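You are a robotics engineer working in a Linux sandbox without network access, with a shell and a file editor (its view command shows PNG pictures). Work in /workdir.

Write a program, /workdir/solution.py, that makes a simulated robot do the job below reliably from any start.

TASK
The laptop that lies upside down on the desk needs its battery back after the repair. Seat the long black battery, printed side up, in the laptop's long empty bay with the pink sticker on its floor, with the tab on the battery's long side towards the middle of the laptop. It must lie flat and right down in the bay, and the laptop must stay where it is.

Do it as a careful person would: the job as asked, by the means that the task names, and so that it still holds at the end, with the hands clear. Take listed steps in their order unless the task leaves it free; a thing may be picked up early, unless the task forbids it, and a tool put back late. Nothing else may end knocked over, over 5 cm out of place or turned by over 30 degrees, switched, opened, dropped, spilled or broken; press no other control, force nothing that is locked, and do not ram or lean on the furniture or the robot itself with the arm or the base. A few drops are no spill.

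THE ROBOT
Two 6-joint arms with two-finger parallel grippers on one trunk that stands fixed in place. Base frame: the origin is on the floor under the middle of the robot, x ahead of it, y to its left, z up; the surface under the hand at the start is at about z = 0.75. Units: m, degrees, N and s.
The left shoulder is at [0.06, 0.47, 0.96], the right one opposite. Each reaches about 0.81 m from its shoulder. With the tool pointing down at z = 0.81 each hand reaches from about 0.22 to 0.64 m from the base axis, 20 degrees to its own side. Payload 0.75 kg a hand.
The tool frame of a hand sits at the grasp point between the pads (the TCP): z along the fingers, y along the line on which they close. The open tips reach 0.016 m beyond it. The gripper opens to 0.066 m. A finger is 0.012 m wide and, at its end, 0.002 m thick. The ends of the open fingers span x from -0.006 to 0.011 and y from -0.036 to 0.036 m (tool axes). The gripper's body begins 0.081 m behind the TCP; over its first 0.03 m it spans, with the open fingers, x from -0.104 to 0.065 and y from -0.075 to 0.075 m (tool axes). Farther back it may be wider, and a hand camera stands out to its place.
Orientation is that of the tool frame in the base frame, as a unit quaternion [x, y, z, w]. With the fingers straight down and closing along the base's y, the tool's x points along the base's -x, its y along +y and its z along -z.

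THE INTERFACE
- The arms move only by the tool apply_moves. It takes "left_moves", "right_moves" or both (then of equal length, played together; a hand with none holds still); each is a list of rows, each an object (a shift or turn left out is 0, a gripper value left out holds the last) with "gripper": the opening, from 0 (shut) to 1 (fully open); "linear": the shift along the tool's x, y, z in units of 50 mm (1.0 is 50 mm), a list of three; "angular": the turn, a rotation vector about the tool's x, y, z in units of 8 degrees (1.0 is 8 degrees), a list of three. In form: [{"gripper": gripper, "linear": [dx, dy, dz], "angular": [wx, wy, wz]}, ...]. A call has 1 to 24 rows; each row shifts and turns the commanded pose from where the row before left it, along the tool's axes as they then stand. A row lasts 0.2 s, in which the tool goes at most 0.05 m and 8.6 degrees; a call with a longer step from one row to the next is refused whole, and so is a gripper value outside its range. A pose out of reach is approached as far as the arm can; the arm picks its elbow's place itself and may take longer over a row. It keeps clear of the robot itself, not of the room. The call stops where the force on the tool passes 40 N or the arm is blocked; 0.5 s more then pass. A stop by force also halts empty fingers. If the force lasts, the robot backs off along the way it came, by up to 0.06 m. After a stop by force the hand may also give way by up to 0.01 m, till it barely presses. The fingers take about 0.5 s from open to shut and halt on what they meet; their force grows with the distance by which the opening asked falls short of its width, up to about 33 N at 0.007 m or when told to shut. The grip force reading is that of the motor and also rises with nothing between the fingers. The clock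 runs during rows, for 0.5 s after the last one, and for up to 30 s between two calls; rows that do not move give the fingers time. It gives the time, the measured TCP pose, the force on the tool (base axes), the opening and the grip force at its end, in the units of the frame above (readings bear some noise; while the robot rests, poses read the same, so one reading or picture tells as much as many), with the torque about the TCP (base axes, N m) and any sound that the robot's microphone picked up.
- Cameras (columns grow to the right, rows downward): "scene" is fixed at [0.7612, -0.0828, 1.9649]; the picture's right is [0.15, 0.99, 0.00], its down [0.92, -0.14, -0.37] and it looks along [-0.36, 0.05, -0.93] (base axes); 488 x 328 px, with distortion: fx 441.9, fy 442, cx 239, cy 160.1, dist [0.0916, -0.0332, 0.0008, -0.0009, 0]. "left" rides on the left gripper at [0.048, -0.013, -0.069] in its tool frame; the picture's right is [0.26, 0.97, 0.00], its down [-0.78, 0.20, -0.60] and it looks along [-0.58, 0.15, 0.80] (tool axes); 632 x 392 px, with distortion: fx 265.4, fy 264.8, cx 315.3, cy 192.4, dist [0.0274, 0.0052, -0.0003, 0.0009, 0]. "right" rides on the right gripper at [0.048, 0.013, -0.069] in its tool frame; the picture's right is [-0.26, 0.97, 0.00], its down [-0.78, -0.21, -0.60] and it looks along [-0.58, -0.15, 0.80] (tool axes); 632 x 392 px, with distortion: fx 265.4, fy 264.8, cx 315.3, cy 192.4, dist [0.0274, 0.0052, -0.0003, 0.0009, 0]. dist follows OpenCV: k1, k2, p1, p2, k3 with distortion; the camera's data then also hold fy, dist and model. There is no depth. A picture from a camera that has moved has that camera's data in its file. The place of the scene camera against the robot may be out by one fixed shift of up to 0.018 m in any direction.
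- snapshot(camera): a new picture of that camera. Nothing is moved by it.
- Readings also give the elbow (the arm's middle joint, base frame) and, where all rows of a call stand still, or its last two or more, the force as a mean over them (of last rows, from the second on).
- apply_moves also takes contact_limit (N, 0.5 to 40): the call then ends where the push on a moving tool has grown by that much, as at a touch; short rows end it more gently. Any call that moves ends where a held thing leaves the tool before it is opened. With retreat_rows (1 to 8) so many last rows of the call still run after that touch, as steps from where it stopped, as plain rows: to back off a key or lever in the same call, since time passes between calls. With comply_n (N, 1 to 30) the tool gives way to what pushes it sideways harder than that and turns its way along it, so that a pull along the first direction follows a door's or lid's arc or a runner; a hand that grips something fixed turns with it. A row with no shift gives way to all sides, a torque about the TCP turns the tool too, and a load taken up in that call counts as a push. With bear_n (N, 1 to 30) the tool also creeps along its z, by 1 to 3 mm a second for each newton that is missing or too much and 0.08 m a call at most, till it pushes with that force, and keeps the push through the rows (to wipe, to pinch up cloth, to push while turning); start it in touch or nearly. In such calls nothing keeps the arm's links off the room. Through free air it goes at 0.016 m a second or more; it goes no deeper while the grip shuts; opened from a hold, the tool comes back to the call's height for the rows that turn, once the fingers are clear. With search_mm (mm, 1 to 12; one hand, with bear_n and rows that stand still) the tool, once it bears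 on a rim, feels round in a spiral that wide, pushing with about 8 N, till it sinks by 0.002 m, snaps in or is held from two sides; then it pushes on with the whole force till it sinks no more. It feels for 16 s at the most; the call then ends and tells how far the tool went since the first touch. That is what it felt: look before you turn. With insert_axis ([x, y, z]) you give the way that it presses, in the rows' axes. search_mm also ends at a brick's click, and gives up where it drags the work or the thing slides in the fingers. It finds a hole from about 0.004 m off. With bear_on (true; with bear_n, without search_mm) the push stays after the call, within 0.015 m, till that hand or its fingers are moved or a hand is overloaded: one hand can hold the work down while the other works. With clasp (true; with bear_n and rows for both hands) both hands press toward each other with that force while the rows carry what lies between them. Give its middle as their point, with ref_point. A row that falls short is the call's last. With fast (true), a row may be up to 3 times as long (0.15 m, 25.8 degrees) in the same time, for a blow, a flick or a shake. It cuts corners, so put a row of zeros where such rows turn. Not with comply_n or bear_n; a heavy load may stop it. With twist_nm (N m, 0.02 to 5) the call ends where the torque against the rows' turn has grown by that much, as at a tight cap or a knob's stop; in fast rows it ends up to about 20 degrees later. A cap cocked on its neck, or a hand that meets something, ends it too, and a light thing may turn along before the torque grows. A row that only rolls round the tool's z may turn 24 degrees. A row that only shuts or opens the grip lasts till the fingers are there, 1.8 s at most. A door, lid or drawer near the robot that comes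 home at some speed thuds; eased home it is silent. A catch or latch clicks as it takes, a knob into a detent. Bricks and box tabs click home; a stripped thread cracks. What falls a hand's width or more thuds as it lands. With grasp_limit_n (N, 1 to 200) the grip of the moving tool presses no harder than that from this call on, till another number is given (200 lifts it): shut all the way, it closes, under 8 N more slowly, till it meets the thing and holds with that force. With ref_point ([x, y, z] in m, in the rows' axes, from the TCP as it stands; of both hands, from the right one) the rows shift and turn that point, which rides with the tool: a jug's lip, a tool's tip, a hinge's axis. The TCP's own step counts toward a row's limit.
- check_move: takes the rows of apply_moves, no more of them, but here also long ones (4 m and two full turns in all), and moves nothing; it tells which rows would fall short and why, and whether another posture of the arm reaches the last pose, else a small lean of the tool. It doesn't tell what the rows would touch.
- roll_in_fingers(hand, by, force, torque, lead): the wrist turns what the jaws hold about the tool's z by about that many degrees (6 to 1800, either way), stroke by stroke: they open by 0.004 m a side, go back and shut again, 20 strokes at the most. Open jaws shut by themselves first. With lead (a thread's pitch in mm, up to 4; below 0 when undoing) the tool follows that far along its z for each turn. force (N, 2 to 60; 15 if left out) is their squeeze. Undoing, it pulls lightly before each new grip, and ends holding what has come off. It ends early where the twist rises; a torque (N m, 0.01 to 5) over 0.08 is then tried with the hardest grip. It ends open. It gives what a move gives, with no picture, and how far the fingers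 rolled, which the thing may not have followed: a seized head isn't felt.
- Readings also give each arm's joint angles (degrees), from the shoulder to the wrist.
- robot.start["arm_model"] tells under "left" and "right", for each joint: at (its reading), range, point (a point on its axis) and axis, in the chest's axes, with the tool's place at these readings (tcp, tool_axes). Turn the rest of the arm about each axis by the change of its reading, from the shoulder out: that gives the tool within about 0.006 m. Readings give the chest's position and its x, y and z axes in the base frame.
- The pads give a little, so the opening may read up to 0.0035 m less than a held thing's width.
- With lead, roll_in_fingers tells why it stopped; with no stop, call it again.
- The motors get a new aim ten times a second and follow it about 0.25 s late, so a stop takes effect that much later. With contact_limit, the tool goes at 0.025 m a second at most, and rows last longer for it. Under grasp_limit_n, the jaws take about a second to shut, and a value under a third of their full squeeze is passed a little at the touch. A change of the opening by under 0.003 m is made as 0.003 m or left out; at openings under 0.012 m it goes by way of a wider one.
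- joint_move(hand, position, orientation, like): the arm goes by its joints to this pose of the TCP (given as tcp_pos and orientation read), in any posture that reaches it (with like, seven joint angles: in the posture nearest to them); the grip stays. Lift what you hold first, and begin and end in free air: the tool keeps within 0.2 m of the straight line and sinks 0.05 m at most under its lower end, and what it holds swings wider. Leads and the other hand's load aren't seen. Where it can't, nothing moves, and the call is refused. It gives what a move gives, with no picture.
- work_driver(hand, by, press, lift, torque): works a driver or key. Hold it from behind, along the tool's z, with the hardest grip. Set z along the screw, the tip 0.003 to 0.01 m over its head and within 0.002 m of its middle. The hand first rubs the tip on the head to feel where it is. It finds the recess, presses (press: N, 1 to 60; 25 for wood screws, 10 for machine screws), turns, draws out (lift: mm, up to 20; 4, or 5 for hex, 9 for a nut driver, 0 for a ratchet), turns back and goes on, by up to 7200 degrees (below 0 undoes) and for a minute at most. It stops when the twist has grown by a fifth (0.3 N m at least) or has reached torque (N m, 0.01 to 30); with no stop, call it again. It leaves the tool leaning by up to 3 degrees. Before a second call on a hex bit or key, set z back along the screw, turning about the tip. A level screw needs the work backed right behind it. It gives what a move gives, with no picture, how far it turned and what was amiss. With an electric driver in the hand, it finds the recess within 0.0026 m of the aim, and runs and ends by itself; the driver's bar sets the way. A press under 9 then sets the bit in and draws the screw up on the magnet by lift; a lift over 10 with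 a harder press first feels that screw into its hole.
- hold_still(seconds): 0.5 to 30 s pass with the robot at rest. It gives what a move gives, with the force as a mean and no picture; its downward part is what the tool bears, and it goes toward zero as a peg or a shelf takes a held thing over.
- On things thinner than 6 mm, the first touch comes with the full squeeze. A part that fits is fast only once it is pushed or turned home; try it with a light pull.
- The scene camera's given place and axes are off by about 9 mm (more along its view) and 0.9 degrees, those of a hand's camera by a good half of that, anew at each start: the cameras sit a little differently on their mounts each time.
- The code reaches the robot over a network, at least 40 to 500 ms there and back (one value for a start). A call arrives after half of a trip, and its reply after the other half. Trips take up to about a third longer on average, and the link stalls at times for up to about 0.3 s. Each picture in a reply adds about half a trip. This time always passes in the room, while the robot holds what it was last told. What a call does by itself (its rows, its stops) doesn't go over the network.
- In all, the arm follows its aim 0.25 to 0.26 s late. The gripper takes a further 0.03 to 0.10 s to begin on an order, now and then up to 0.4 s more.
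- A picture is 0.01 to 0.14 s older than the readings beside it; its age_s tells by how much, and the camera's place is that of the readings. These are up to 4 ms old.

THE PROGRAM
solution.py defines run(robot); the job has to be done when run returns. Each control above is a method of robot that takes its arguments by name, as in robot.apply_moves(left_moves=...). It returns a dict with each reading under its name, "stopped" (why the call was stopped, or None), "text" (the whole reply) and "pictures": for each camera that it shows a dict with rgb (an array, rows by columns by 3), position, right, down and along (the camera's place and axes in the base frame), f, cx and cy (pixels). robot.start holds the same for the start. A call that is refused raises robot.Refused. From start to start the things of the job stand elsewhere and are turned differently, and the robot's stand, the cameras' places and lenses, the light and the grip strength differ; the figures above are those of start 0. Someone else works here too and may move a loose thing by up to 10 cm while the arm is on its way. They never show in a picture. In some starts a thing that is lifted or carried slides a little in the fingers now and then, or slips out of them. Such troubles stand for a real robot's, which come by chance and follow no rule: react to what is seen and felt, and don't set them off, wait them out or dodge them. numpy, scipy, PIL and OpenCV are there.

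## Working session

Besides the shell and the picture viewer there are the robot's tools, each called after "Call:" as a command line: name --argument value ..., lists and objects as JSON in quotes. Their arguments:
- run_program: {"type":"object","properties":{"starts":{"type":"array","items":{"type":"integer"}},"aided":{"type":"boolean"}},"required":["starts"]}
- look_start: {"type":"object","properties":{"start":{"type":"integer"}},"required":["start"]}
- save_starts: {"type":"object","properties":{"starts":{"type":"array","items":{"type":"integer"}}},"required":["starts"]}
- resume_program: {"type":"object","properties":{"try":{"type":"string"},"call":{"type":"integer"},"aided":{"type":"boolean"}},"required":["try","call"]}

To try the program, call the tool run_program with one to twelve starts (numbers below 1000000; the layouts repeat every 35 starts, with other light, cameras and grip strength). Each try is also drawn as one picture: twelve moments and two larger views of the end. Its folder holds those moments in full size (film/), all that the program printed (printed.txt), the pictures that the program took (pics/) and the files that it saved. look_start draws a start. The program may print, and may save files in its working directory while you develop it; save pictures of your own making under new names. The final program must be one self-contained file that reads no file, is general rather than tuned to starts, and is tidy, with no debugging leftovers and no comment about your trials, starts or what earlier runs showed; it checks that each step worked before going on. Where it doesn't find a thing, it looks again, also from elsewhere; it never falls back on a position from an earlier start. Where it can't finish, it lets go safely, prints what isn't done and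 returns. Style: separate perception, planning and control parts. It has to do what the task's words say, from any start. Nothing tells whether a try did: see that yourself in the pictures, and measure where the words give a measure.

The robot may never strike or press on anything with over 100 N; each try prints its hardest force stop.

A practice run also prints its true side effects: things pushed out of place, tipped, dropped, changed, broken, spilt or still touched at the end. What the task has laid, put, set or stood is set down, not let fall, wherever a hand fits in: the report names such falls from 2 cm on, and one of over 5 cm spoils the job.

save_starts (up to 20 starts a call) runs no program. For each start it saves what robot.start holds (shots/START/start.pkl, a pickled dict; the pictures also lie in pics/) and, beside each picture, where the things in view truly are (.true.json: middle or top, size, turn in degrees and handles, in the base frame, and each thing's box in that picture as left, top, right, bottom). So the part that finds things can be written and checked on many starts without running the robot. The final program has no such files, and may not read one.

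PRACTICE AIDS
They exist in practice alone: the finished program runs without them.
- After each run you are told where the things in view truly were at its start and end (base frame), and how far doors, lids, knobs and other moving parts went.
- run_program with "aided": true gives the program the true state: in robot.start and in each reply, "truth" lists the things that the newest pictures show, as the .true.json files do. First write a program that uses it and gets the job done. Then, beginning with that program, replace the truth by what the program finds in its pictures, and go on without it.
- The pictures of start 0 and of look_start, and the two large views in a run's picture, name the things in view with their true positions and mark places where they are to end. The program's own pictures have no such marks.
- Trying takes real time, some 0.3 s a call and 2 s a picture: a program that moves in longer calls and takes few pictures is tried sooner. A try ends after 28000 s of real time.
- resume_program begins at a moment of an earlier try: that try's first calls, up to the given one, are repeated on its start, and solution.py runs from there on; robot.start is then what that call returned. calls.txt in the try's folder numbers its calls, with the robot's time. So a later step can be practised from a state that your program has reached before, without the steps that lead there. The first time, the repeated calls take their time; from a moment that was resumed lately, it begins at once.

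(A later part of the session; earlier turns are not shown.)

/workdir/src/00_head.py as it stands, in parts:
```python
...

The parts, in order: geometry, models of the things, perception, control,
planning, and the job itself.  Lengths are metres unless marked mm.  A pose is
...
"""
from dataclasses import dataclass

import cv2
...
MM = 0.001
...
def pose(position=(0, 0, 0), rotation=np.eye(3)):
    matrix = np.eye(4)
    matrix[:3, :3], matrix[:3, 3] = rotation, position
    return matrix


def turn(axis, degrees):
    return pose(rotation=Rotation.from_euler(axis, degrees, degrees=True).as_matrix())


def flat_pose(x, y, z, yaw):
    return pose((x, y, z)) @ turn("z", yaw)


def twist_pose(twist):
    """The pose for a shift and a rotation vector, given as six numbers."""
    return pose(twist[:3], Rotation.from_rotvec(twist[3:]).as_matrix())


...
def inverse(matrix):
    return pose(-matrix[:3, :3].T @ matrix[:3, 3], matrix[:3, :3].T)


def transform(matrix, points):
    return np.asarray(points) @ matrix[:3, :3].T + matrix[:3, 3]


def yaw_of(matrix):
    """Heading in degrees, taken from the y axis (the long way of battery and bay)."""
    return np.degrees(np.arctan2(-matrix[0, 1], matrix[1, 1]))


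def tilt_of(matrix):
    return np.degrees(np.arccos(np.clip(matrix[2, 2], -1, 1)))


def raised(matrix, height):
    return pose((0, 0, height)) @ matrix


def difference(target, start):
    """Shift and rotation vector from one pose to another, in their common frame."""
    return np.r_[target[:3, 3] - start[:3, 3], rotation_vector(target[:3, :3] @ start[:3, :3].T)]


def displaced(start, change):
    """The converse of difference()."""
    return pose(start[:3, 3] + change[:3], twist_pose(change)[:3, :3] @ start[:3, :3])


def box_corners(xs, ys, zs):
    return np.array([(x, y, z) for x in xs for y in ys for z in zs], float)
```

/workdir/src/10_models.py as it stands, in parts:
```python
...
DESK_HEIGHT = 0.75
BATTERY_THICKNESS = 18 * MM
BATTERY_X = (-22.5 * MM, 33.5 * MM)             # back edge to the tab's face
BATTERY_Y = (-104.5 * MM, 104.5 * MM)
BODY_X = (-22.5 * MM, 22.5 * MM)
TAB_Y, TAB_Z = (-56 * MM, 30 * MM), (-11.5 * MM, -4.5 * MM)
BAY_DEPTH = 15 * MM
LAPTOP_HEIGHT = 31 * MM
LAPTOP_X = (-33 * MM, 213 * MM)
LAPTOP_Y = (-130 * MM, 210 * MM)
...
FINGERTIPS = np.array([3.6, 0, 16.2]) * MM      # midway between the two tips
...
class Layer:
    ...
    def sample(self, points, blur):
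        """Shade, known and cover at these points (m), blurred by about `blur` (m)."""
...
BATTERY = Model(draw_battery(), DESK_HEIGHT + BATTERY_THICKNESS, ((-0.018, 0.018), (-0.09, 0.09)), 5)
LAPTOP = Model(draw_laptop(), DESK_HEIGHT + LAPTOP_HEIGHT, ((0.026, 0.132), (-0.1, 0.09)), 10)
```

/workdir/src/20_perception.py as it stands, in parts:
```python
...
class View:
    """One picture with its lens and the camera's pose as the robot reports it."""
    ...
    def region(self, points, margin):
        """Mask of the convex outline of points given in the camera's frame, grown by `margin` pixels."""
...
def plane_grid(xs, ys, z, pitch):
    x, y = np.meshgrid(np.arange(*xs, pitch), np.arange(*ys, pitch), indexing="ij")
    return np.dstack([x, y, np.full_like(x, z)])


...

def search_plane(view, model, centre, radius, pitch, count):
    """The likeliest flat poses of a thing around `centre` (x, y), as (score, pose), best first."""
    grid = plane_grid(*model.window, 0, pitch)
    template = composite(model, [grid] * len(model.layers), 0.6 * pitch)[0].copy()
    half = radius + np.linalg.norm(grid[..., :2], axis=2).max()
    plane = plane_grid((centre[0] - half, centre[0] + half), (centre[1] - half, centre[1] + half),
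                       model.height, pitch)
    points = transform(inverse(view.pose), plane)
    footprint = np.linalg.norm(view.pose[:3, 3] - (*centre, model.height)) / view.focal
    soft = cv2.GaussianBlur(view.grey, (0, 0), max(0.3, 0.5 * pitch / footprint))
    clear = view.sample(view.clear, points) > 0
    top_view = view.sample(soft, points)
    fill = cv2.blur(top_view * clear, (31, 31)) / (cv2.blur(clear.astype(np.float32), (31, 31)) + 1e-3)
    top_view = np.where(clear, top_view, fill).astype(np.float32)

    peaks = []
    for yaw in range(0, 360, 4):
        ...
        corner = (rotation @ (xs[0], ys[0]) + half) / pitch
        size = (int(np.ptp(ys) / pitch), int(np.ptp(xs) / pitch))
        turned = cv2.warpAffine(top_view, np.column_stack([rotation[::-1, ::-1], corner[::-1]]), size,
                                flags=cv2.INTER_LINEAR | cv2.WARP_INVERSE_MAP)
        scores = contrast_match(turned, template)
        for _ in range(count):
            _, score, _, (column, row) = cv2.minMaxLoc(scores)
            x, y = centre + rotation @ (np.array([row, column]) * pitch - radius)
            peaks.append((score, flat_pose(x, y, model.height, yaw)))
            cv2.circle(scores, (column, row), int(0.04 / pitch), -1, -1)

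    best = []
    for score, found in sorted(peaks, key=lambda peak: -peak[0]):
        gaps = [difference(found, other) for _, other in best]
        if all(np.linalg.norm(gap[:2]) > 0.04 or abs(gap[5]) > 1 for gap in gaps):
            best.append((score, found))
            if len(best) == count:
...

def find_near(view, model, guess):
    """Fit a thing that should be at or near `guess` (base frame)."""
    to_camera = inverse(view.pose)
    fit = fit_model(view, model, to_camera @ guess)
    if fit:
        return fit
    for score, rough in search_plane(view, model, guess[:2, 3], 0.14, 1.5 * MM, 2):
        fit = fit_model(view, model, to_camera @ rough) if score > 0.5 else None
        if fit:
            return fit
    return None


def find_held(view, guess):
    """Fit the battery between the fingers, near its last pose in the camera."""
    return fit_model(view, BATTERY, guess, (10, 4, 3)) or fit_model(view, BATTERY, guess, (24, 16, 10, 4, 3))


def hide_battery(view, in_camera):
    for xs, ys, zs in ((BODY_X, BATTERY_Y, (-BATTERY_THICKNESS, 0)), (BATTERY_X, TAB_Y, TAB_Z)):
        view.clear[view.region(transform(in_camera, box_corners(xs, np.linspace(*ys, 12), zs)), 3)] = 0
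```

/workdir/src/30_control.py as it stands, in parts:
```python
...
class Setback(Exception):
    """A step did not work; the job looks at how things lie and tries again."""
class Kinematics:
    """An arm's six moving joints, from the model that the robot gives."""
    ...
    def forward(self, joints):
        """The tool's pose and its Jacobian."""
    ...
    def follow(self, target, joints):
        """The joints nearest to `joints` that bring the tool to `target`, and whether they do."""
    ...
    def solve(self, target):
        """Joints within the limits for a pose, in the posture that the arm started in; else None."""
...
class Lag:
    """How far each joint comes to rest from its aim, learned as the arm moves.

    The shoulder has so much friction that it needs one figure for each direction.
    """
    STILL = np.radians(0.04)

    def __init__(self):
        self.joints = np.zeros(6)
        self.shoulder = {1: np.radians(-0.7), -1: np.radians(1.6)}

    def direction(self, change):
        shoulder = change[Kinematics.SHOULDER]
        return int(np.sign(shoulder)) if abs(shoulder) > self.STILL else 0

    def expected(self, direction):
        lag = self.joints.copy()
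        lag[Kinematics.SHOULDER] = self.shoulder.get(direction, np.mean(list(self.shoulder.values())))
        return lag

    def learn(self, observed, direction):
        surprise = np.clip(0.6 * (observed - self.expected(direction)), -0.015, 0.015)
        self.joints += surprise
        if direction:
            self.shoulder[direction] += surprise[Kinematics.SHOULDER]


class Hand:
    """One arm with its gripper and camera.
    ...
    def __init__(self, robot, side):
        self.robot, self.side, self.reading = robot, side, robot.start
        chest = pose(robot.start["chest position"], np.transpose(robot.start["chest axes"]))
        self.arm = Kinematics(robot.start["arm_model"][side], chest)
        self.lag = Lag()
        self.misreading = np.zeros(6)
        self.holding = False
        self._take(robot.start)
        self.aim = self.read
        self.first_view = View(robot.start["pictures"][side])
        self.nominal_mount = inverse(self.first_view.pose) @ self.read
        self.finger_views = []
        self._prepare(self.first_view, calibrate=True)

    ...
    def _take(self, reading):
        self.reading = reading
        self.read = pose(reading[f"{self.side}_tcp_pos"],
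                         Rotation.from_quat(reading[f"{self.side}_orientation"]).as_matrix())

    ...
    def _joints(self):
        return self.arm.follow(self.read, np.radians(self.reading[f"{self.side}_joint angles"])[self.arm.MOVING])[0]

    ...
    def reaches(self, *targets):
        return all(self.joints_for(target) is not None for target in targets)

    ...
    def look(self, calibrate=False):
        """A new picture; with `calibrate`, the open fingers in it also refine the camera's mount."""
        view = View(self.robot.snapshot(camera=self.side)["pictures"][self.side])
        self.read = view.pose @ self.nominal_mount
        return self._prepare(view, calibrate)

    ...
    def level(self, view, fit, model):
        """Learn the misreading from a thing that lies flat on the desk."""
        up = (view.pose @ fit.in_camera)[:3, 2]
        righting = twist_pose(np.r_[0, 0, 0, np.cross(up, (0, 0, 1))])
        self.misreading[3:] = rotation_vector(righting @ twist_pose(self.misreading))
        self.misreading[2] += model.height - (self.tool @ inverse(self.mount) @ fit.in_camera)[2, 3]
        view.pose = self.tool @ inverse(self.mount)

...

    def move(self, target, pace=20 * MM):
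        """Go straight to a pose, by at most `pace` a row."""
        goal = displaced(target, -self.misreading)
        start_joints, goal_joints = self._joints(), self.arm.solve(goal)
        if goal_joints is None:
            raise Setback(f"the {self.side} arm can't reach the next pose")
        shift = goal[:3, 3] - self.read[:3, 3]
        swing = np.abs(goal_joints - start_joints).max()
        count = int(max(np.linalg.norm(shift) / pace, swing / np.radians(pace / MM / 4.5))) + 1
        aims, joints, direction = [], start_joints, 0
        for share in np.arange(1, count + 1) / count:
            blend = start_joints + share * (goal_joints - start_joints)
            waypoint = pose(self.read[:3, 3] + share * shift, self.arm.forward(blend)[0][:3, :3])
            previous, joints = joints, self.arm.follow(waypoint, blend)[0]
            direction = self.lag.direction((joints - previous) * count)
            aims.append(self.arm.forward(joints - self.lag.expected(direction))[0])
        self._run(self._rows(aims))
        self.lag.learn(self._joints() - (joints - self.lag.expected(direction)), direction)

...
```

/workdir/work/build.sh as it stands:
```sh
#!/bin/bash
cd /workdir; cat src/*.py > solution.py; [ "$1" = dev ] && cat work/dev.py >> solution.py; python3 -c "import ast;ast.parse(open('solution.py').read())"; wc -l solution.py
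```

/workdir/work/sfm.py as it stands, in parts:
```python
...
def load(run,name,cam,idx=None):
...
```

```bash
cd /workdir; python3 - <<'E'
s=open('src/00_head.py').read()
s=s.replace('''from dataclasses import dataclass
''','''from contextlib import suppress
from dataclasses import dataclass
from itertools import product
''')
s=s.replace('''def box_corners(xs, ys, zs):
    return np.array([(x, y, z) for x in xs for y in ys for z in zs], float)
''','''def turned_about(pivot, rotation):
    """The motion that turns things about a point by a rotation vector."""
    return pose(pivot) @ twist_pose(np.r_[0, 0, 0, rotation]) @ pose(-np.asarray(pivot))


def box_corners(xs, ys, zs):
    return np.array(list(product(xs, ys, zs)), float)
''')
s=s.replace('''The parts, in order:''','''The bolt of the battery lock juts into the bay, so the battery can't drop in
flat.  It is lowered tipped, tab side first and clear of the bolt, and is then
pushed forward: its pocket slips over the bolt and its back edge drops home.

The parts, in order:''')
open('src/00_head.py','w').write(s)

s=open('src/10_models.py').read()
s=s.replace('''BAY_DEPTH = 15 * MM
''','''BAY_X, BAY_DEPTH = (-23.5 * MM, 23.5 * MM), 15 * MM
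BOLT_TIP_X, BOLT_TOP_Z = 17.3 * MM, -3 * MM     # the lock's bolt, at the bay's +y end
''')
open('src/10_models.py','w').write(s)

s=open('src/20_perception.py').read()
s=s.replace('''def search_plane(view, model, centre, radius, pitch, count):
    """The likeliest flat poses of a thing around `centre` (x, y), as (score, pose), best first."""
    grid''','''def search_plane(view, model, centre, radius, pitch, count, lift=0):
    """The likeliest flat poses of a thing around `centre` (x, y), `lift` above the desk.

    Returns (score, pose) pairs, best first.
    """
    height = model.height + lift
    grid''')
s=s.replace('''    plane = plane_grid((centre[0] - half, centre[0] + half), (centre[1] - half, centre[1] + half),
                       model.height, pitch)
''','''    plane = plane_grid((centre[0] - half, centre[0] + half), (centre[1] - half, centre[1] + half), height, pitch)
''')
s=s.replace("(*centre, model.height)) / view.focal","(*centre, height)) / view.focal").replace("flat_pose(x, y, model.height, yaw)","flat_pose(x, y, height, yaw)")
i=s.index('def find_near')
s=s[:i]+'''def find_near(view, model, guess):
    """Fit a thing that should be at or near `guess` (base frame), on the desk or on top of something."""
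    to_camera = inverse(view.pose)
    fit = fit_model(view, model, to_camera @ guess)
    if fit:
        return fit
    for lift in (0, LAPTOP_HEIGHT, LAPTOP_HEIGHT / 2):
        for score, rough in search_plane(view, model, guess[:2, 3], 0.14, 1.5 * MM, 2, lift):
            fit = fit_model(view, model, to_camera @ rough) if score > 0.5 else None
            if fit:
                return fit
    return None


def find_held(view, guess):
    """Fit the battery between the fingers, where it may have slid or pivoted since `guess`."""
    fit = fit_model(view, BATTERY, guess, (10, 4, 3))
    for pivot in (0, 10, -10, 20, -20):
        fit = fit or fit_model(view, BATTERY, guess @ turn("x", pivot), (24, 16, 10, 4, 3))
    return fit


def hide_battery(view, in_camera, margin=3):
    for xs, ys, zs in ((BODY_X, BATTERY_Y, (-BATTERY_THICKNESS, 0)), (BATTERY_X, TAB_Y, TAB_Z)):
        view.clear[view.region(transform(in_camera, box_corners(xs, np.linspace(*ys, 12), zs)), margin)] = 0


def is_bare(view, spot):
    """Whether the desk shows no edge, its own or another thing's, where a battery at `spot` would lie."""
    pitch = 2 * MM
    area = plane_grid(np.add(BATTERY_X, (-0.015, 0.015)), np.add(BATTERY_Y, (-0.01, 0.01)), -BATTERY_THICKNESS, pitch)
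    points = transform(inverse(view.pose) @ spot, area)
    seen = cv2.erode(view.sample(view.clear, points), np.ones((3, 3))) > 0
    colour = view.sample(cv2.GaussianBlur(np.log(view.rgb.astype(np.float32) + 20), (0, 0), 1.5), points)
    steps = np.linalg.norm(np.gradient(colour, axis=(0, 1)), axis=0).max(2)
    return (steps[seen] > 0.12).sum() < 12
'''
open('src/20_perception.py','w').write(s)

s=open('src/30_control.py').read()
s=s.replace('''    The shoulder has so much friction that it needs one figure for each direction.
    """
    STILL = np.radians(0.04)
''','''    The shoulder has so much friction that it needs one figure for each direction
    (1 lowers the arm).  The figures are bounded, so a blocked hand never pushes hard.
    """
    STILL = np.radians(0.04)
    BOUND = np.radians(1.5)
    SHOULDER_BOUNDS = {1: np.radians((-1.2, 0.6)), -1: np.radians((0.6, 3.2))}
    LOAD_SAG = np.radians(0.5)
''')
s=s.replace('''        self.shoulder = {1: np.radians(-0.7), -1: np.radians(1.6)}
''','''        self.shoulder = {1: np.radians(-0.6), -1: np.radians(1.8)}
        self.loaded = False
''')
s=s.replace('''        lag[Kinematics.SHOULDER] = self.shoulder.get(direction, np.mean(list(self.shoulder.values())))
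''','''        lag[Kinematics.SHOULDER] = self.shoulder.get(direction, np.mean(list(self.shoulder.values())))
        lag[Kinematics.SHOULDER] += self.LOAD_SAG * self.loaded
''')
s=s.replace('''        self.joints += surprise
        if direction:
            self.shoulder[direction] += surprise[Kinematics.SHOULDER]
''','''        self.joints = np.clip(self.joints + surprise, -self.BOUND, self.BOUND)
        if direction:
            self.shoulder[direction] = np.clip(self.shoulder[direction] + surprise[Kinematics.SHOULDER],
                                               *self.SHOULDER_BOUNDS[direction])
''')
s=s.replace('''        self.holding = False
        self._take(robot.start)
''','''        self.held = None            # the battery's pose in the tool, while it is held
        self._take(robot.start)
''')
i=s.index('    def move(self, target')
s=s[:i]+'''    def move(self, target, pace=20 * MM, touching=False):
        """Go straight to a pose, by at most `pace` a row.

        The arm is soft, so a `touching` move to a pose inside a thing pushes on it, by about 1 N a mm.
        """
        goal = displaced(target, -self.misreading)
        start_joints, goal_joints = self._joints(), self.arm.solve(goal)
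        if goal_joints is None:
            raise Setback(f"the {self.side} arm can't reach the next pose")
        shift = goal[:3, 3] - self.read[:3, 3]
        swing = np.abs(goal_joints - start_joints).max()
        count = int(max(np.linalg.norm(shift) / pace, swing / np.radians(pace / MM / 4.5))) + 1
        aims, joints, direction = [], start_joints, 0
        self.lag.loaded = self.held is not None
        for share in np.arange(1, count + 1) / count:
            blend = start_joints + share * (goal_joints - start_joints)
            waypoint = pose(self.read[:3, 3] + share * shift, self.arm.forward(blend)[0][:3, :3])
            previous, joints = joints, self.arm.follow(waypoint, blend)[0]
            direction = self.lag.direction((joints - previous) * count)
            aims.append(self.arm.forward(joints - self.lag.expected(direction))[0])
        self._run(self._rows(aims))
        if not touching:
            self.lag.learn(self._joints() - (joints - self.lag.expected(direction)), direction)

    def settle(self, target, tolerance, pace=20 * MM):
        """Go to a pose and correct until the readings agree with it."""
        for _ in range(3):
            self.move(target, pace)
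            if is_near(self.tool, target, tolerance):
                break

    def set_grip(self, opening):
        self.held = None
        self._run([{"gripper": opening}] * 2)

    def _rows(self, aims):
        rows, start = [], self.aim
        for aim in aims:
            change = difference(aim, start)
            parts = int(max(np.linalg.norm(change.reshape(2, 3), axis=1) / (self.ROW_SHIFT, self.ROW_TURN))) + 1
            for _ in range(parts):
                linear, angular = change.reshape(2, 3) @ start[:3, :3] / parts
                rows.append({"linear": (linear / self.ROW_SHIFT).tolist(),
                             "angular": (angular / self.ROW_TURN).tolist()})
                start = displaced(start, change / parts)
        return rows

    def _run(self, rows):
        for first in range(0, len(rows), self.MAX_ROWS):
            batch = rows[first:first + self.MAX_ROWS]
            try:
                self._take(self.robot.apply_moves(**{f"{self.side}_moves": batch}))
            except self.robot.Refused as refusal:
                raise Setback(f"a move was refused: {refusal}") from refusal
            for row in batch:
                self.aim = self.aim @ twist_pose(np.r_[np.multiply(row.get("linear", (0, 0, 0)), self.ROW_SHIFT),
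                                                       np.multiply(row.get("angular", (0, 0, 0)), self.ROW_TURN)])
            cut_short = self.reading["stopped"] or "commanded pose is now the measured" in self.reading["text"]
            if cut_short:
                self.aim, self.lag = self.read, Lag()
            if self.held is not None and self.opening < np.ptp(BODY_X) - 5 * MM:
                self.held = None
                raise Setback("the battery slipped out of the fingers")
            if cut_short:
                raise Setback(f"a move was cut short: {self.reading['stopped'] or 'out of reach'}")


'''
open('src/30_control.py','w').write(s)

s=open('src/00_head.py').read()
s=s.replace('''def turned_about''','''def is_near(one, other, tolerance):
    """Whether two poses agree within `tolerance`, and within about 0.7 degrees for each mm of it."""
    gap = difference(one, other)
    return np.linalg.norm(gap[:3]) < tolerance and np.linalg.norm(gap[3:]) < 12 * tolerance


def turned_about''')
open('src/00_head.py','w').write(s)
E
cat > src/40_planning.py <<'E'
# =============================================================================
# Planning
# =============================================================================

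TOOL_DOWN = pose(rotation=np.diag([-1.0, 1.0, -1.0]))
WORK_CENTRE, WORK_RADIUS = np.array([0.45, 0.0]), 0.38          # the part of the desk that the arms reach
CARRY_HEIGHT = LAPTOP.height + BATTERY_THICKNESS + 14 * MM      # of the battery's printed face
TRAVEL_HEIGHT = DESK_HEIGHT + 0.11                              # of an empty hand
LOOK_HEIGHT = 0.11

# Depths of the fingertips below the printed face.  Only a shallow grip leaves them clear of the bay's rim.
RELAY_DEPTH, SEATING_DEPTH, LEAST_DEPTH = 14 * MM, 11.5 * MM, 7 * MM


# ----- Grips and viewpoints --------------------------------------------------

def fingertips_at(x, y, z, end=1, lean=0):
    """The tool pointing down and closing along x, with its fingertips about this point.

    The camera is towards the +y or -y `end`; `lean` tips the tool in that plane.
    """
    return pose((x, y, z)) @ turn("z", -90 * end) @ TOOL_DOWN @ turn("y", lean) @ pose(-FINGERTIPS)


def grip_pose(depth, end=1, lean=0):
    """The tool in the battery's frame, closing across tab and back edge at the centre of mass."""
    return fingertips_at(np.mean(BATTERY_X), -0.7 * MM, -depth, end, lean)


SEATING_GRIP = grip_pose(SEATING_DEPTH)     # its camera sees the lettering and the laptop's landmarks at once


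def grip_depth(grip):
    return -transform(grip, FINGERTIPS)[2]


def at_height(thing, height):
    return flat_pose(*thing[:2, 3], height, yaw_of(thing))


def over_laptop(points, bay, margin=0):
    x, y, _ = transform(inverse(bay), points).T
    return ((x > LAPTOP_X[0] - margin) & (x < LAPTOP_X[1] + margin)
            & (y > LAPTOP_Y[0] - margin) & (y < LAPTOP_Y[1] + margin))


def overlaps_laptop(battery, bay, margin=0):
    outline = box_corners(BODY_X, np.linspace(*BATTERY_Y, 15), [0])
    return over_laptop(transform(battery, outline), bay, margin).any()


def clear_grip(grip, battery, bay):
    """The grip, made shallower until the open fingers clear laptop and desk; None if too little is left."""
    shares = np.linspace(0, 1, 8)
    outside = np.vstack([FINGERTIPS + box_corners((-half, half), (-out, out), [-up])
                         for half, out, up in np.outer(shares, (10, 13, 36)) * MM + (5 * MM, 36 * MM, 0)])
    points = transform(battery @ grip, outside)
    ground = np.where(over_laptop(points, bay), LAPTOP.height, DESK_HEIGHT)
    grip = raised(grip, max(0, (ground + 0.5 * MM - points[:, 2]).max()))
    return grip if grip_depth(grip) > LEAST_DEPTH + MM else None


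def can_handle(hand, battery, grip):
    """Whether the hand reaches the battery where it lies and at carrying height, with room to correct."""
    return hand.reaches(*(each @ turn("z", yaw) @ grip for yaw in (-6, 6)
                          for each in (battery, at_height(battery, CARRY_HEIGHT))))


def can_take(hand, battery, grip, bay):
    return clear_grip(grip, battery, bay) is not None and can_handle(hand, battery, grip)


def leanings(hand, pivot):
    """Motions that lean a tool about `pivot` ever further towards the hand's shoulder."""
    axis = np.cross((0, 0, 1), hand.arm.shoulder - pivot)
    return (turned_about(pivot, lean * axis / np.linalg.norm(axis)) for lean in np.radians(np.arange(0, 55, 6)))


def within_reach(hand, tool, pivot):
    """The pose, leaned about `pivot` as far as it takes for the hand to reach it; else None."""
    return next((each @ tool for each in leanings(hand, pivot) if hand.reaches(each @ tool)), None)


def viewpoint(hand, thing, grip=None, height=LOOK_HEIGHT):
    """A pose from which the hand's camera looks along a thing, if possible from above this grip; else None."""
    for each in [grip] * (grip is not None) + [SEATING_GRIP, grip_pose(SEATING_DEPTH, end=-1)]:
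        tool = within_reach(hand, raised(at_height(thing, thing[2, 3]) @ each, height), thing[:3, 3])
        if tool is not None:
            return tool
    return None


def nearest_hand(hands, thing):
    return min(hands, key=lambda hand: np.linalg.norm(hand.arm.shoulder[:2] - thing[:2, 3]))


def parking_pose(hand):
    x, y = hand.arm.shoulder[:2]
    return pose((x + 0.27, 0.92 * y, DESK_HEIGHT + 0.24)) @ TOOL_DOWN


# ----- Getting the battery to the seating hand -------------------------------

def relay_spots(bay, giver, taker):
    """Places beside the laptop where one hand can lay the battery for the other, best first."""
    def cost(spot, gap):
        stretch = max(np.linalg.norm(hand.arm.shoulder[:2] - spot[:2, 3]) for hand in (giver, taker))
        return stretch + 2 * abs(gap - 0.07)

    spots = [(at_height(bay @ pose((LAPTOP_X[0] - gap - np.mean(BATTERY_X), along, 0)), BATTERY.height), gap)
             for gap, along in product((0.07, 0.055), np.arange(-0.26, 0.3, 0.02))]
    spots.sort(key=lambda each: cost(*each))
    return [spot for spot, _ in spots[:12] if can_handle(taker, spot, SEATING_GRIP)]


def plan_relay(giver, taker, battery, spot, bay):
    """The giver's grip and the battery's pose on the spot; None if the giver can't do it."""
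    for lean, half_turn, end in product((0, 8, 15, -8, 22, -15), (0, 180), (1, -1)):
        grip, goal = grip_pose(RELAY_DEPTH, end, lean), spot @ turn("z", half_turn)
        if (can_take(giver, battery, grip, bay) and can_handle(giver, goal, grip)
                and can_handle(taker, goal, SEATING_GRIP)):
            return grip, goal
    return None


def plan_pull(giver, taker, battery, spot, bay):
    """For a battery that can't be gripped where it lies: a short shift that helps, and the tool
    with its shut fingertips on the battery's middle; None if there is no such pull."""
    middle = battery[:3, 3]
    inward = np.arctan2(*(giver.arm.shoulder - middle)[1::-1])
    for length, swerve in product((0.05, 0.08, 0.12), np.radians((0, -30, 30, -60, 60, -100, 100))):
        shift = length * np.array([np.cos(inward + swerve), np.sin(inward + swerve), 0])
        ends = [at_height(pose(share * shift) @ battery, BATTERY.height) for share in (0.7, 1)]
        if ends[1][0, 3] < spot[0, 3] - 0.02 or any(overlaps_laptop(each, bay) for each in ends):
            continue
        if all(plan_relay(giver, taker, each, spot, bay) for each in ends):
            upright = flat_pose(*middle, np.degrees(inward)) @ fingertips_at(0, 0, 0)
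            for leaning in leanings(giver, middle):
                tool = leaning @ upright
                if giver.reaches(raised(tool, 0.05), tool, pose(shift) @ tool):
                    return shift, tool
    return None


# ----- Into the bay (poses in the bay's frame) -------------------------------

ENTRY_TILT = 10                                 # degrees, tab side down
ENTRY_X = BOLT_TIP_X - 2.5 * MM                 # of the leading edge as it passes the bolt
ENTRY_Z = BOLT_TOP_Z - 3.5 * MM                 # of the leading edge when the battery is let go
LEADING_EDGE = box_corners(BODY_X[1:], BATTERY_Y, [-BATTERY_THICKNESS])
UNDERSIDE = box_corners(BODY_X, BATTERY_Y, [-BATTERY_THICKNESS])


def entry_pose(height):
    """The tipped battery, with its leading edge at this height over the rim."""
    return pose((ENTRY_X, 0, height)) @ turn("y", ENTRY_TILT) @ pose(-LEADING_EDGE.mean(0))


def entry_error(in_bay):
    """How far the leading edge is off its way, across and along the bay, and its ends' heights, lower first."""
    error = transform(in_bay, LEADING_EDGE) - transform(entry_pose(0), LEADING_EDGE)
    return *np.abs(error[:, :2]).max(0), *np.sort(error[:, 2])


def next_entry_height(in_bay):
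    """Where the leading edge goes next: down by stages, into the bay only when lined up, out if it is caught."""
    across, along, low, high = entry_error(in_bay)
    if high < -1.5 * MM or across < 1.8 * MM and along < 1.1 * MM and low < 5 * MM:
        return ENTRY_Z
    return 2.5 * MM if -MM < low < 10 * MM else 6 * MM


def is_hooked(in_bay):
    """Whether the whole leading edge is down in the bay, past the bolt's top."""
    across, along, _, high = entry_error(in_bay)
    return across < 12 * MM and along < 5 * MM and high < BOLT_TOP_Z - 4 * MM


def rests_on_rim(in_bay):
    return transform(in_bay, UNDERSIDE)[:, 2].max() > 5.5 * MM - BAY_DEPTH


def is_seated(in_bay):
    return is_hooked(in_bay) and transform(in_bay, UNDERSIDE)[:, 2].max() < 2.5 * MM - BAY_DEPTH


def nudge_pose(x, z):
    """The open hand astride the bay with its rear fingertip at this place, somewhat towards the bolt."""
    return fingertips_at(x + Hand.OPEN_WIDTH / 2, 0.03, z)


def back_edge_x(in_bay):
    return transform(in_bay, (BODY_X[0], 0.03, -12 * MM))[0]


def press_point(in_bay):
    """A place on the printed face, towards the end that stands higher."""
    return transform(in_bay, (0, np.clip(4 * in_bay[2, 1], -0.06, 0.06), 0))


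E
cat > src/50_job.py <<'E'
# =============================================================================
# The job
# =============================================================================

class Job:
    ATTEMPTS = 14

    def __init__(self, robot):
        self.robot = robot
        self.hands = [Hand(robot, "left"), Hand(robot, "right")]
        self.first_views = [View(robot.start["pictures"]["scene"])] + [hand.first_view for hand in self.hands]
        self.bay = None             # pose of the bay
        self.seater = None          # the hand that reaches the bay
        self.battery = None         # pose of the battery, where it was last seen
        self.taken_from = None      # where it lay before it was last picked up
        self.spot = None            # where one hand lays it for the other

    def run(self):
        """Work until the battery is seen to be seated; returns what went wrong, or None."""
        trouble = "the battery isn't seated"
        for _ in range(self.ATTEMPTS):
            try:
                if self.advance():
                    trouble = None
                    break
            except Setback as setback:
                trouble = str(setback)
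                print(f"Setback: {trouble}.")
                self.recover()
        for hand in self.hands:
            with suppress(Setback):
                self.park(hand)
        return trouble

    def advance(self):
        """Look at how the battery lies and do the next thing; True once it is seated."""
        if self.bay is None:
            self.find_laptop()
        hand = self.find_battery()
        if not is_hooked(self.in_bay()):
            if not can_take(self.seater, self.battery, SEATING_GRIP, self.bay):
                self.relay(hand)
                return False
            self.pick_up(self.seater, SEATING_GRIP)
            self.hook_in()
        self.push_home()
        return True

    def recover(self):
        """Put a held battery back, open the fingers and get clear."""
        for hand in self.hands:
            if hand.held is not None:
                with suppress(Setback):
                    self.lift(hand)
                    self.lay_down(hand, self.taken_from)
            with suppress(Setback):
                if hand.opening < hand.OPEN_WIDTH - 2 * MM:
                    hand.set_grip(1)
                self.clear_off(hand)

    def in_bay(self):
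        return inverse(self.bay) @ self.battery

    # ----- Getting about

    def clear_off(self, hand):
        tool = hand.tool
        if tool[2, 3] < TRAVEL_HEIGHT - 0.02:
            target = within_reach(hand, raised(tool, TRAVEL_HEIGHT - tool[2, 3]), tool[:3, 3])
            hand.move(raised(tool, 0.03) if target is None else target, pace=15 * MM)

    def park(self, hand):
        if np.linalg.norm(hand.tool[:3, 3] - parking_pose(hand)[:3, 3]) > 0.04:
            self.clear_off(hand)
            hand.move(parking_pose(hand), pace=35 * MM)

    def travel(self, hand, target):
        """Take an empty hand to a pose well above the desk, with the other hand out of its way."""
        for other in self.hands:
            if other is not hand:
                self.park(other)
        self.clear_off(hand)
        hand.move(target, pace=35 * MM)

    def look_at(self, hand, thing, grip=None, height=LOOK_HEIGHT):
        """Bring a hand's camera over a place; returns the view, or None if the place is out of reach."""
        target = viewpoint(hand, thing, grip, height)
        if target is None:
            return None
        self.travel(hand, target)
        return hand.look(calibrate=True)

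    # ----- Finding things

    def overviews(self):
        """Wide views, ever more thorough: those at hand, the scene with the arms aside, then sweeps."""
        if self.first_views:
            yield self.first_views
        self.first_views = None
        for hand in self.hands:
            self.park(hand)
        yield [View(self.robot.snapshot(camera="scene")["pictures"]["scene"])]
        for (x, heading), hand in product(((0.3, 90), (0.45, 90), (0.42, 20), (0.42, 160)), self.hands):
            view = self.look_at(hand, flat_pose(x, 0.35 * hand.arm.shoulder[1], DESK_HEIGHT, heading), height=0.22)
            if view:
                yield [view]

    def candidates(self, model, pitch):
        for views in self.overviews():
            found = [each for view in views for each in search_plane(view, model, WORK_CENTRE, WORK_RADIUS, pitch, 2)]
            tried = []
            for score, guess in sorted(found, key=lambda each: -each[0]):
                if score > 0.62 and all(np.linalg.norm(guess[:2, 3] - each) > 0.06 for each in tried):
                    tried.append(guess[:2, 3])
                    yield guess

    def find_laptop(self):
        for guess in self.candidates(LAPTOP, 4 * MM):
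            hand = nearest_hand(self.hands, guess)
            view = self.look_at(hand, guess @ pose((0.025, 0.03, 0)))
            fit = view and find_near(view, LAPTOP, guess)
            if fit:
                hand.level(view, fit, LAPTOP)
                self.seater, self.bay = hand, view.pose @ fit.in_camera
                return
        raise Setback("the laptop wasn't found")

    def battery_guesses(self):
        if self.battery is not None:
            yield self.battery
        yield from self.candidates(BATTERY, 2 * MM)

    def find_battery(self):
        """Get a close look at the battery with the hand that is likely to take it; returns that hand."""
        for guess in self.battery_guesses():
            direct = can_handle(self.seater, guess, SEATING_GRIP)
            hand = self.seater if direct else nearest_hand(self.hands, guess)
            view = self.look_at(hand, guess)
            if view and self.sight_battery(hand, view, guess):
                self.first_views = None
                return hand
        self.battery = None
        raise Setback("the battery wasn't found")

    def sight_battery(self, hand, view, guess):
        """Locate a battery that isn't held, together with the laptop if it lies on that."""
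        fit = find_near(view, BATTERY, guess)
        if fit is None:
            return False
        seen = view.pose @ fit.in_camera
        if overlaps_laptop(seen, self.bay):
            hide_battery(view, fit.in_camera)
            if hand is self.seater:
                self.sight_bay(view)
        elif tilt_of(seen) < 9 and abs(seen[2, 3] - BATTERY.height) < 0.02:
            hand.level(view, fit, BATTERY)
        self.battery = view.pose @ fit.in_camera
        return True

    def sight_bay(self, view):
        fit = fit_model(view, LAPTOP, inverse(view.pose) @ self.bay, (10, 4, 3)) or find_near(view, LAPTOP, self.bay)
        if fit:
            self.seater.level(view, fit, LAPTOP)
            self.bay = view.pose @ fit.in_camera
        return fit is not None

    # ----- Handling the battery

    def pick_up(self, hand, wanted):
        """Home in on the battery by sight, grip it and lift it to carrying height."""
        def grip():
            found = clear_grip(wanted, self.battery, self.bay)
            if found is None:
                raise Setback("there is no room for the fingers beside the battery")
            return found

        if not is_near(hand.tool, raised(self.battery @ wanted, LOOK_HEIGHT), 0.03):
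            view = self.look_at(hand, self.battery, wanted)
            if not (view and self.sight_battery(hand, view, self.battery)):
                raise Setback("the battery went out of sight")
        for height, tolerance in ((45 * MM, 8 * MM), (20 * MM, 3 * MM), (0, 2 * MM)):
            for _ in range(4):
                before = self.battery
                hand.settle(self.battery @ raised(grip(), height), tolerance)
                if not self.sight_battery(hand, hand.look(calibrate=height > 30 * MM), self.battery):
                    raise Setback("the battery went out of sight")
                if not is_near(self.battery, before, 12 * MM):
                    raise Setback("the battery has been moved")
                if is_near(hand.tool, self.battery @ raised(grip(), height), tolerance):
                    break
        self.close_on_battery(hand)
        self.lift(hand)
        self.check_grip(hand)

    def close_on_battery(self, hand):
        grip = inverse(self.battery) @ hand.tool
        across, along, _ = transform(grip, FINGERTIPS)
        if abs(across - np.mean(BATTERY_X)) > 5 * MM or abs(along) > 10 * MM or grip_depth(grip) < LEAST_DEPTH:
            raise Setback("the fingers didn't get down beside the battery")
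        hand.set_grip(0)
        if abs(hand.opening - np.ptp(BATTERY_X)) > 4.5 * MM:
            raise Setback("the fingers didn't close on the battery's tab")
        hand.held, self.taken_from = inverse(grip), self.battery

    def carry(self, hand, battery, pace=15 * MM, touching=False):
        held = hand.held
        try:
            hand.move(battery @ inverse(held), pace, touching)
        finally:
            self.battery = hand.tool @ held

    def lift(self, hand):
        target = at_height(hand.tool @ hand.held, CARRY_HEIGHT)
        for _ in range(3):
            self.carry(hand, target, pace=10 * MM)
            if self.battery[2, 3] > CARRY_HEIGHT - 5 * MM:
                return
        raise Setback("the battery didn't come up")

    def check_grip(self, hand):
        """See how the battery sits in the fingers; returns the view."""
        view = hand.look()
        fit = find_held(view, hand.mount @ hand.held)
        if fit is None:
            raise Setback("the battery isn't seen in the fingers")
        hand.held = inverse(hand.mount) @ fit.in_camera
        self.battery = hand.tool @ hand.held
        hide_battery(view, fit.in_camera)
        return view

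    def lay_down(self, hand, place):
        self.carry(hand, at_height(place, CARRY_HEIGHT))
        with suppress(Setback):
            self.check_grip(hand)
        self.carry(hand, raised(place, 8 * MM), pace=10 * MM)
        self.carry(hand, raised(place, -3 * MM), pace=4 * MM, touching=True)
        hand.set_grip(1)
        self.battery = place
        self.clear_off(hand)

    def choose_spot(self, hand):
        other = next(each for each in self.hands if each is not self.seater)
        for spot in relay_spots(self.bay, other, self.seater):
            view = self.look_at(hand, spot)
            if view:
                hide_battery(view, inverse(view.pose) @ self.battery, margin=20)
                if is_bare(view, spot):
                    return spot
        raise Setback("there is no free place that both hands reach")

    def relay(self, giver):
        """Lay the battery where the seating hand can take it, or at least pull it to where it can be gripped."""
        if self.spot is None:
            self.spot = self.choose_spot(giver)
        plan = plan_relay(giver, self.seater, self.battery, self.spot, self.bay)
        if plan is None:
            self.pull(giver)
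            return
        grip, place = plan
        self.pick_up(giver, grip)
        self.lay_down(giver, place)

    def pull(self, hand):
        plan = plan_pull(hand, self.seater, self.battery, self.spot, self.bay)
        if plan is None:
            raise Setback("the battery lies where it can't be gripped")
        shift, tool = plan
        self.travel(hand, raised(tool, 0.05))
        hand.set_grip(0)
        hand.settle(raised(tool, 12 * MM), 3 * MM, pace=10 * MM)
        hand.move(raised(tool, -5 * MM), pace=4 * MM, touching=True)
        hand.move(raised(pose(shift) @ tool, -5 * MM), pace=6 * MM, touching=True)
        self.clear_off(hand)
        hand.set_grip(1)
        self.battery = pose(shift) @ self.battery

    # ----- Seating it

    def hook_in(self):
        """Steer the tipped battery's leading edge into the bay by sight, past the bolt, and let go."""
        hand = self.seater
        self.carry(hand, at_height(self.bay @ entry_pose(0), CARRY_HEIGHT))
        for _ in range(30):
            if not self.sight_bay(self.check_grip(hand)):
                raise Setback("the laptop went out of sight")
            self.battery = hand.tool @ hand.held
            if entry_error(self.in_bay())[3] < ENTRY_Z + 2 * MM:
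                hand.set_grip(1)
                return
            height = next_entry_height(self.in_bay())
            self.carry(hand, self.bay @ entry_pose(height), pace=3 * MM, touching=height < 0)
        raise Setback("the battery didn't go into the bay")

    def push_home(self):
        """Nudge the hooked battery off the rim, press it down, and see that it is seated."""
        pressed = False
        for attempt in range(6):
            self.inspect()
            if not is_hooked(self.in_bay()):
                raise Setback("the battery's edge isn't down in the bay")
            if pressed and is_seated(self.in_bay()):
                return
            if rests_on_rim(self.in_bay()) and attempt != 3:
                self.nudge(overrun=min(4 + 3 * attempt, 10) * MM)
            else:
                self.press()
                pressed = True
        raise Setback("the battery doesn't go right down")

    def inspect(self):
        """Rise from the bay and see from just above, with open fingers, how the battery lies in it."""
        hand = self.seater
        above = inverse(self.bay) @ hand.tool
        if above[2, 3] < 40 * MM:
            hand.move(raised(hand.tool, 40 * MM - above[2, 3]), pace=6 * MM)
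        if hand.opening < hand.OPEN_WIDTH - 2 * MM:
            hand.set_grip(1)
        hand.move(self.bay @ nudge_pose(BAY_X[0] - 10 * MM, 22 * MM), pace=10 * MM)
        if not self.sight_battery(hand, hand.look(), self.battery):
            raise Setback("the battery isn't seen in the bay")

    def nudge(self, overrun):
        """Push the back edge forward with the rear finger; the arm's give takes up the `overrun`."""
        hand = self.seater
        start = back_edge_x(self.in_bay()) - 5 * MM
        hand.settle(self.bay @ nudge_pose(start, 13 * MM), 2.5 * MM, pace=5 * MM)
        hand.settle(self.bay @ nudge_pose(start, 6.5 * MM), 2 * MM, pace=3 * MM)
        hand.move(self.bay @ nudge_pose(BODY_X[0] + overrun, 5.5 * MM), pace=2 * MM, touching=True)
        hand.move(self.bay @ nudge_pose(BODY_X[0] - 5 * MM, 8 * MM), pace=4 * MM, touching=True)

    def press(self):
        hand = self.seater
        tool = self.bay @ fingertips_at(*press_point(self.in_bay()))
        hand.set_grip(0)
        hand.settle(raised(tool, 7 * MM), 2.5 * MM, pace=5 * MM)
        hand.move(raised(tool, -7 * MM), pace=2.5 * MM, touching=True)


def run(robot):
    trouble = Job(robot).run()
    print(f"Not done: {trouble}." if trouble else "The battery is seated in its bay.")
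E
cat > work/dev.py <<'E'


# ---- development wrapper (not part of the final program)
import pickle as _pk, sys as _sys, traceback as _tb, copy as _cp, os as _os, json as _js
np.set_printoptions(precision=1, suppress=True, linewidth=200)
_LOG = open('dev.txt', 'w'); _REC = []; _ST = {}; _J = []
def _p(*a): print(*a, file=_LOG, flush=True)
def _tw(d): return np.r_[d[:3] * 1e3, np.degrees(d[3:])]
def _t(T): return _tw(difference(T, np.eye(4)))
class _Robot:
    def __init__(s, r): s._r = r; s.start = r.start; s.Refused = r.Refused; s.n = 0
    def __getattr__(s, k):
        f = getattr(s._r, k)
        def g(**kw):
            out = f(**kw); s.n += 1
            if out.get('stopped'): _p('   STOPPED', out['stopped'])
            if k != 'snapshot':
                for l in out['text'].split('\n'):
                    if not l.startswith(('left', 'right', 'chest', 'time')): _p('   NOTE', l[:300])
            if 'truth' in out and k == 'snapshot':
                _p('   truth', [(t['name'][-7:], t['centre'], t['yaw'], t['tilt']) for t in out['truth'] if t['name'] in ('laptop', 'laptop battery')])
            return out
        return g
def _wrap(cls, name, after=None, before=None):
    f = getattr(cls, name)
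    def g(s, *a, **k):
        st = before(s, *a, **k) if before else None
        out = f(s, *a, **k)
        if after: after(s, out, st, *a, **k)
        return out
    setattr(cls, name, g)
_HK = ('aim', 'lag', 'misreading', 'held', 'mount', 'read', 'reading'); _JK = ('bay', 'battery', 'taken_from', 'spot')
def _save(n):
    if not _J: return
    j = _J[0]
    hs = [{k: getattr(h, k) for k in _HK} for h in j.hands]
    for h in hs: h['lag'] = vars(h['lag']); h['reading'] = {k: v for k, v in h['reading'].items() if k != 'pictures'}
    _ST[n] = _cp.deepcopy((hs, {k: getattr(j, k) for k in _JK}))
def _moved(s, o, st, t, *a, **k):
    j = _J[0]
    extra = ('tips', transform(inverse(j.bay) @ s.tool, FINGERTIPS) * 1e3) if j.bay is not None and s is j.seater and s.held is None and np.linalg.norm(s.tool[:3, 3] - j.bay[:3, 3]) < 0.08 else ()
    _p(f' #{s.robot.n} {s.side[0]} to', t[:3, 3] * 1e3, 'miss', _tw(difference(s.tool, t)), 'F', s.reading[s.side + '_ft_force'], 'lag', np.degrees(list(s.lag.shoulder.values())), np.degrees(s.lag.joints[[0, 2, 3, 4, 5]]), 't', s.reading['time'], *extra); _save(s.robot.n)
_wrap(Job, '__init__', lambda s, *a: _J.append(s))
_wrap(Hand, 'move', _moved)
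_wrap(Hand, 'set_grip', lambda s, o, st, g: (_p(f' #{s.robot.n} grip', g, s.opening, s.reading[s.side + '_gripper_force']), _save(s.robot.n)))
_wrap(Hand, 'look', lambda s, o, st, *a, **k: _REC.append((s.robot.n, s.side, o.rgb, o.lens, o.distortion, o.pose.copy(), s.mount.copy(), s.opening)))
_wrap(Job, 'sight_battery', lambda s, o, st, h, *a, **k: _p(f' #{s.robot.n} bat', o, *((s.battery[:3, 3] * 1e3, round(yaw_of(s.battery), 1), round(tilt_of(s.battery), 1)) if o else ()), 'misread', _tw(h.misreading)[2:5], 'mount', (h.mount - h.nominal_mount)[:3, 3] * 1e3))
_wrap(Job, 'check_grip', lambda s, o, st, h: _p(f' #{s.robot.n} held', _t(h.held @ SEATING_GRIP), h.opening))
_wrap(Job, 'sight_bay', lambda s, o, st, v: _p('   BAY', o, s.bay[:3, 3] * 1e3, round(yaw_of(s.bay), 1), *(() if s.seater.held is None else ('ENTRY', _t(inverse(entry_pose(0)) @ inverse(s.bay) @ s.seater.tool @ s.seater.held), np.array(entry_error(inverse(s.bay) @ s.seater.tool @ s.seater.held)) * 1e3))))
_wrap(Job, 'inspect', lambda s, o, st: _p('   INSPECT', _t(s.in_bay()), transform(s.in_bay(), UNDERSIDE)[:, 2] * 1e3))
for _n in ('find_laptop', 'find_battery', 'pick_up', 'relay', 'hook_in', 'push_home', 'recover', 'nudge', 'press', 'pull', 'lay_down', 'choose_spot'):
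    _wrap(Job, _n, before=lambda s, *a, _n=_n, **k: _p('==', _n))
_fit0 = fit_model
def fit_model(view, model, guess, *a):
    f = _fit0(view, model, guess, *a)
    _p('     fit', 'B' if model is BATTERY else 'L', f and (f.marks, round(f.share, 2), _t(inverse(guess) @ f.in_camera))); return f
_bare0 = is_bare
def is_bare(view, spot):
    o = _bare0(view, spot); _p('   BARE', o, spot[:3, 3] * 1e3); _ST['spot'] = (len(_REC) - 1, spot, view.clear); return o
_S0 = Setback.__init__
Setback.__init__ = lambda s, *a: (_S0(s, *a), _p('!! SETBACK', *a))[0]
_run0 = run
def _resumed(robot, name, call):
    start, states = _pk.load(open(f'/workdir/runs/{name}/state.pkl', 'rb'))
    robot.start = start; robot.n = call; job = Job(robot)
    hs, js = states[call]
    for h, d in zip(job.hands, hs):
        lag = d.pop('lag'); vars(h).update(d); vars(h.lag).update(lag)
    vars(job).update(js); job.seater = job.hands[0]; job.first_views = None
    return job
def run(robot):
    r = _Robot(robot)
    try:
        if 'experiment' in globals(): experiment(r)
        else: _run0(r)
    except Exception: _p(_tb.format_exc()); raise
    finally: _pk.dump(_REC, open('rec.pkl', 'wb')); _pk.dump((r.start, _ST), open('state.pkl', 'wb'))
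E
work/build.sh dev
```

```text
1452 solution.py
```

Call:
run_program --starts '[0,11]' --aided true

```text
start 0: the program ran to its end; ended at 131 s after 91 calls; force stops 0; side effects: battery latch was changed; picture: runs/011_start0/film.png
truly, at the start (base frame, m): laptop battery middle [0.452, -0.169, 0.759], turned -61.0 degrees; battery bay top [0.43, 0.128, 0.766], turned -90.0 degrees; case screw middle [0.406, 0.011, 0.777], turned -90.0 degrees; memory clip on the battery side middle [0.48, 0.17, 0.777], slid to 0.0 (shut 0.0, open 0.004); battery lock slider middle [0.461, 0.225, 0.777], slid to 0.0 (shut 0.0, open 0.006); blue memory module middle [0.515, 0.16, 0.775], turned -90.0 degrees; laptop middle [0.52, 0.168, 0.771], turned -90.0 degrees; cross head screwdriver middle [0.524, -0.35, 0.758], turned -90.0 degrees; laptop lid middle [0.52, 0.167, 0.754], turned to -0.0 degrees (shut 0.0, open 130.0); white antenna wire middle [0.574, 0.162, 0.782]; black antenna wire middle [0.578, 0.165, 0.782]; brown notebook cover middle [0.636, -0.435, 0.765], turned to -0.0 degrees (shut 0.0, open 180.0); brown notebook middle [0.636, -0.435, 0.761], turned -78.0 degrees; usb charger middle [0.704, -0.238, 0.764], turned 124.0 degrees; white usb plug middle [0.742, -0.213, 0.764], turned 124.0 degrees
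truly, at the end (base frame, m): laptop battery middle [0.437, 0.127, 0.775], turned -90.0 degrees; battery bay top [0.43, 0.127, 0.766], turned -90.0 degrees; cross head screwdriver middle [0.524, -0.35, 0.758], turned -90.0 degrees; memory clip on the battery side middle [0.48, 0.17, 0.777], slid to 0.0 (shut 0.0, open 0.004); laptop middle [0.52, 0.168, 0.771], turned -90.0 degrees; brown notebook cover middle [0.636, -0.435, 0.765], turned to -0.0 degrees (shut 0.0, open 180.0); brown notebook middle [0.636, -0.435, 0.761], turned -78.0 degrees; blue memory module middle [0.515, 0.16, 0.775], turned -90.0 degrees; laptop lid middle [0.52, 0.167, 0.754], turned to -0.0 degrees (shut 0.0, open 130.0); memory clip on the disk side middle [0.55, 0.17, 0.777], slid to 0.0 (shut 0.0, open 0.004); white antenna wire middle [0.574, 0.162, 0.782]; black antenna wire middle [0.578, 0.165, 0.782]; green notebook cover middle [0.689, -0.485, 0.757], turned to -0.0 degrees (shut 0.0, open 180.0); green notebook middle [0.689, -0.485, 0.753], turned -94.0 degrees
truly, parts that move: memory clip on the battery side slides from 0 (shut) to 4 (open) mm: 0 at the start, 0 to 0 on the way, 0 at the end; battery lock slider slides from 0 (shut) to 6 (open) mm: 0 at the start, 0 to 0 on the way, 0 at the end; laptop lid turns from 0 (shut) to 130 (open) degrees: -0 at the start, -0 to -0 on the way, -0 at the end; brown notebook cover turns from 0 (shut) to 180 (open) degrees: -0 at the start, -0 to -0 on the way, -0 at the end; green notebook cover turns from 0 (shut) to 180 (open) degrees: -0 at the start, -0 to -0 on the way, -0 at the end; memory clip on the disk side slides from 0 (shut) to 4 (open) mm: 0 at the start, 0 to 0 on the way, 0 at the end
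Setback: the battery slipped out of the fingers.
The battery is seated in its bay.

start 11: the program ran to its end; ended at 166 s after 82 calls; force stops 0; side effects: battery latch was changed; picture: runs/011_start11/film.png
truly, at the start (base frame, m): laptop battery middle [0.575, -0.114, 0.759], turned 33.0 degrees; battery bay top [0.48, 0.177, 0.766], turned -90.0 degrees; battery lock slider middle [0.511, 0.275, 0.777], slid to 0.0 (shut 0.0, open 0.006); blue memory module middle [0.565, 0.209, 0.775], turned -90.0 degrees; laptop middle [0.57, 0.217, 0.771], turned -90.0 degrees; laptop lid middle [0.57, 0.217, 0.754], turned to -0.0 degrees (shut 0.0, open 130.0); white antenna wire middle [0.624, 0.212, 0.782]; black antenna wire middle [0.628, 0.215, 0.782]
truly, at the end (base frame, m): laptop battery middle [0.486, 0.176, 0.775], turned -90.0 degrees; battery bay top [0.48, 0.177, 0.766], turned -90.0 degrees; battery lock slider middle [0.517, 0.275, 0.777], slid to 0.006 (shut 0.0, open 0.006); memory clip on the battery side middle [0.53, 0.22, 0.777], slid to 0.0 (shut 0.0, open 0.004); laptop middle [0.57, 0.217, 0.771], turned -90.0 degrees; cross head screwdriver middle [0.573, -0.3, 0.758], turned -90.0 degrees; blue memory module middle [0.565, 0.209, 0.775], turned -90.0 degrees; laptop lid middle [0.57, 0.217, 0.754], turned to -0.0 degrees (shut 0.0, open 130.0); memory clip on the disk side middle [0.6, 0.22, 0.777], slid to 0.0 (shut 0.0, open 0.004); white antenna wire middle [0.624, 0.212, 0.782]; black antenna wire middle [0.628, 0.215, 0.782]; brown notebook cover middle [0.686, -0.386, 0.765], turned to -0.0 degrees (shut 0.0, open 180.0); brown notebook middle [0.686, -0.385, 0.761], turned -78.0 degrees
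truly, parts that move: battery lock slider slides from 0 (shut) to 6 (open) mm: 0 at the start, 0 to 6 on the way, 6 at the end; laptop lid turns from 0 (shut) to 130 (open) degrees: -0 at the start, -0 to -0 on the way, -0 at the end; brown notebook cover turns from 0 (shut) to 180 (open) degrees: -0 at the start, -0 to -0 on the way, -0 at the end; memory clip on the battery side slides from 0 (shut) to 4 (open) mm: 0 at the start, 0 to 0 on the way, 0 at the end; memory clip on the disk side slides from 0 (shut) to 4 (open) mm: 0 at the start, 0 to 0 on the way, 0 at the end
The battery is seated in its bay.
```

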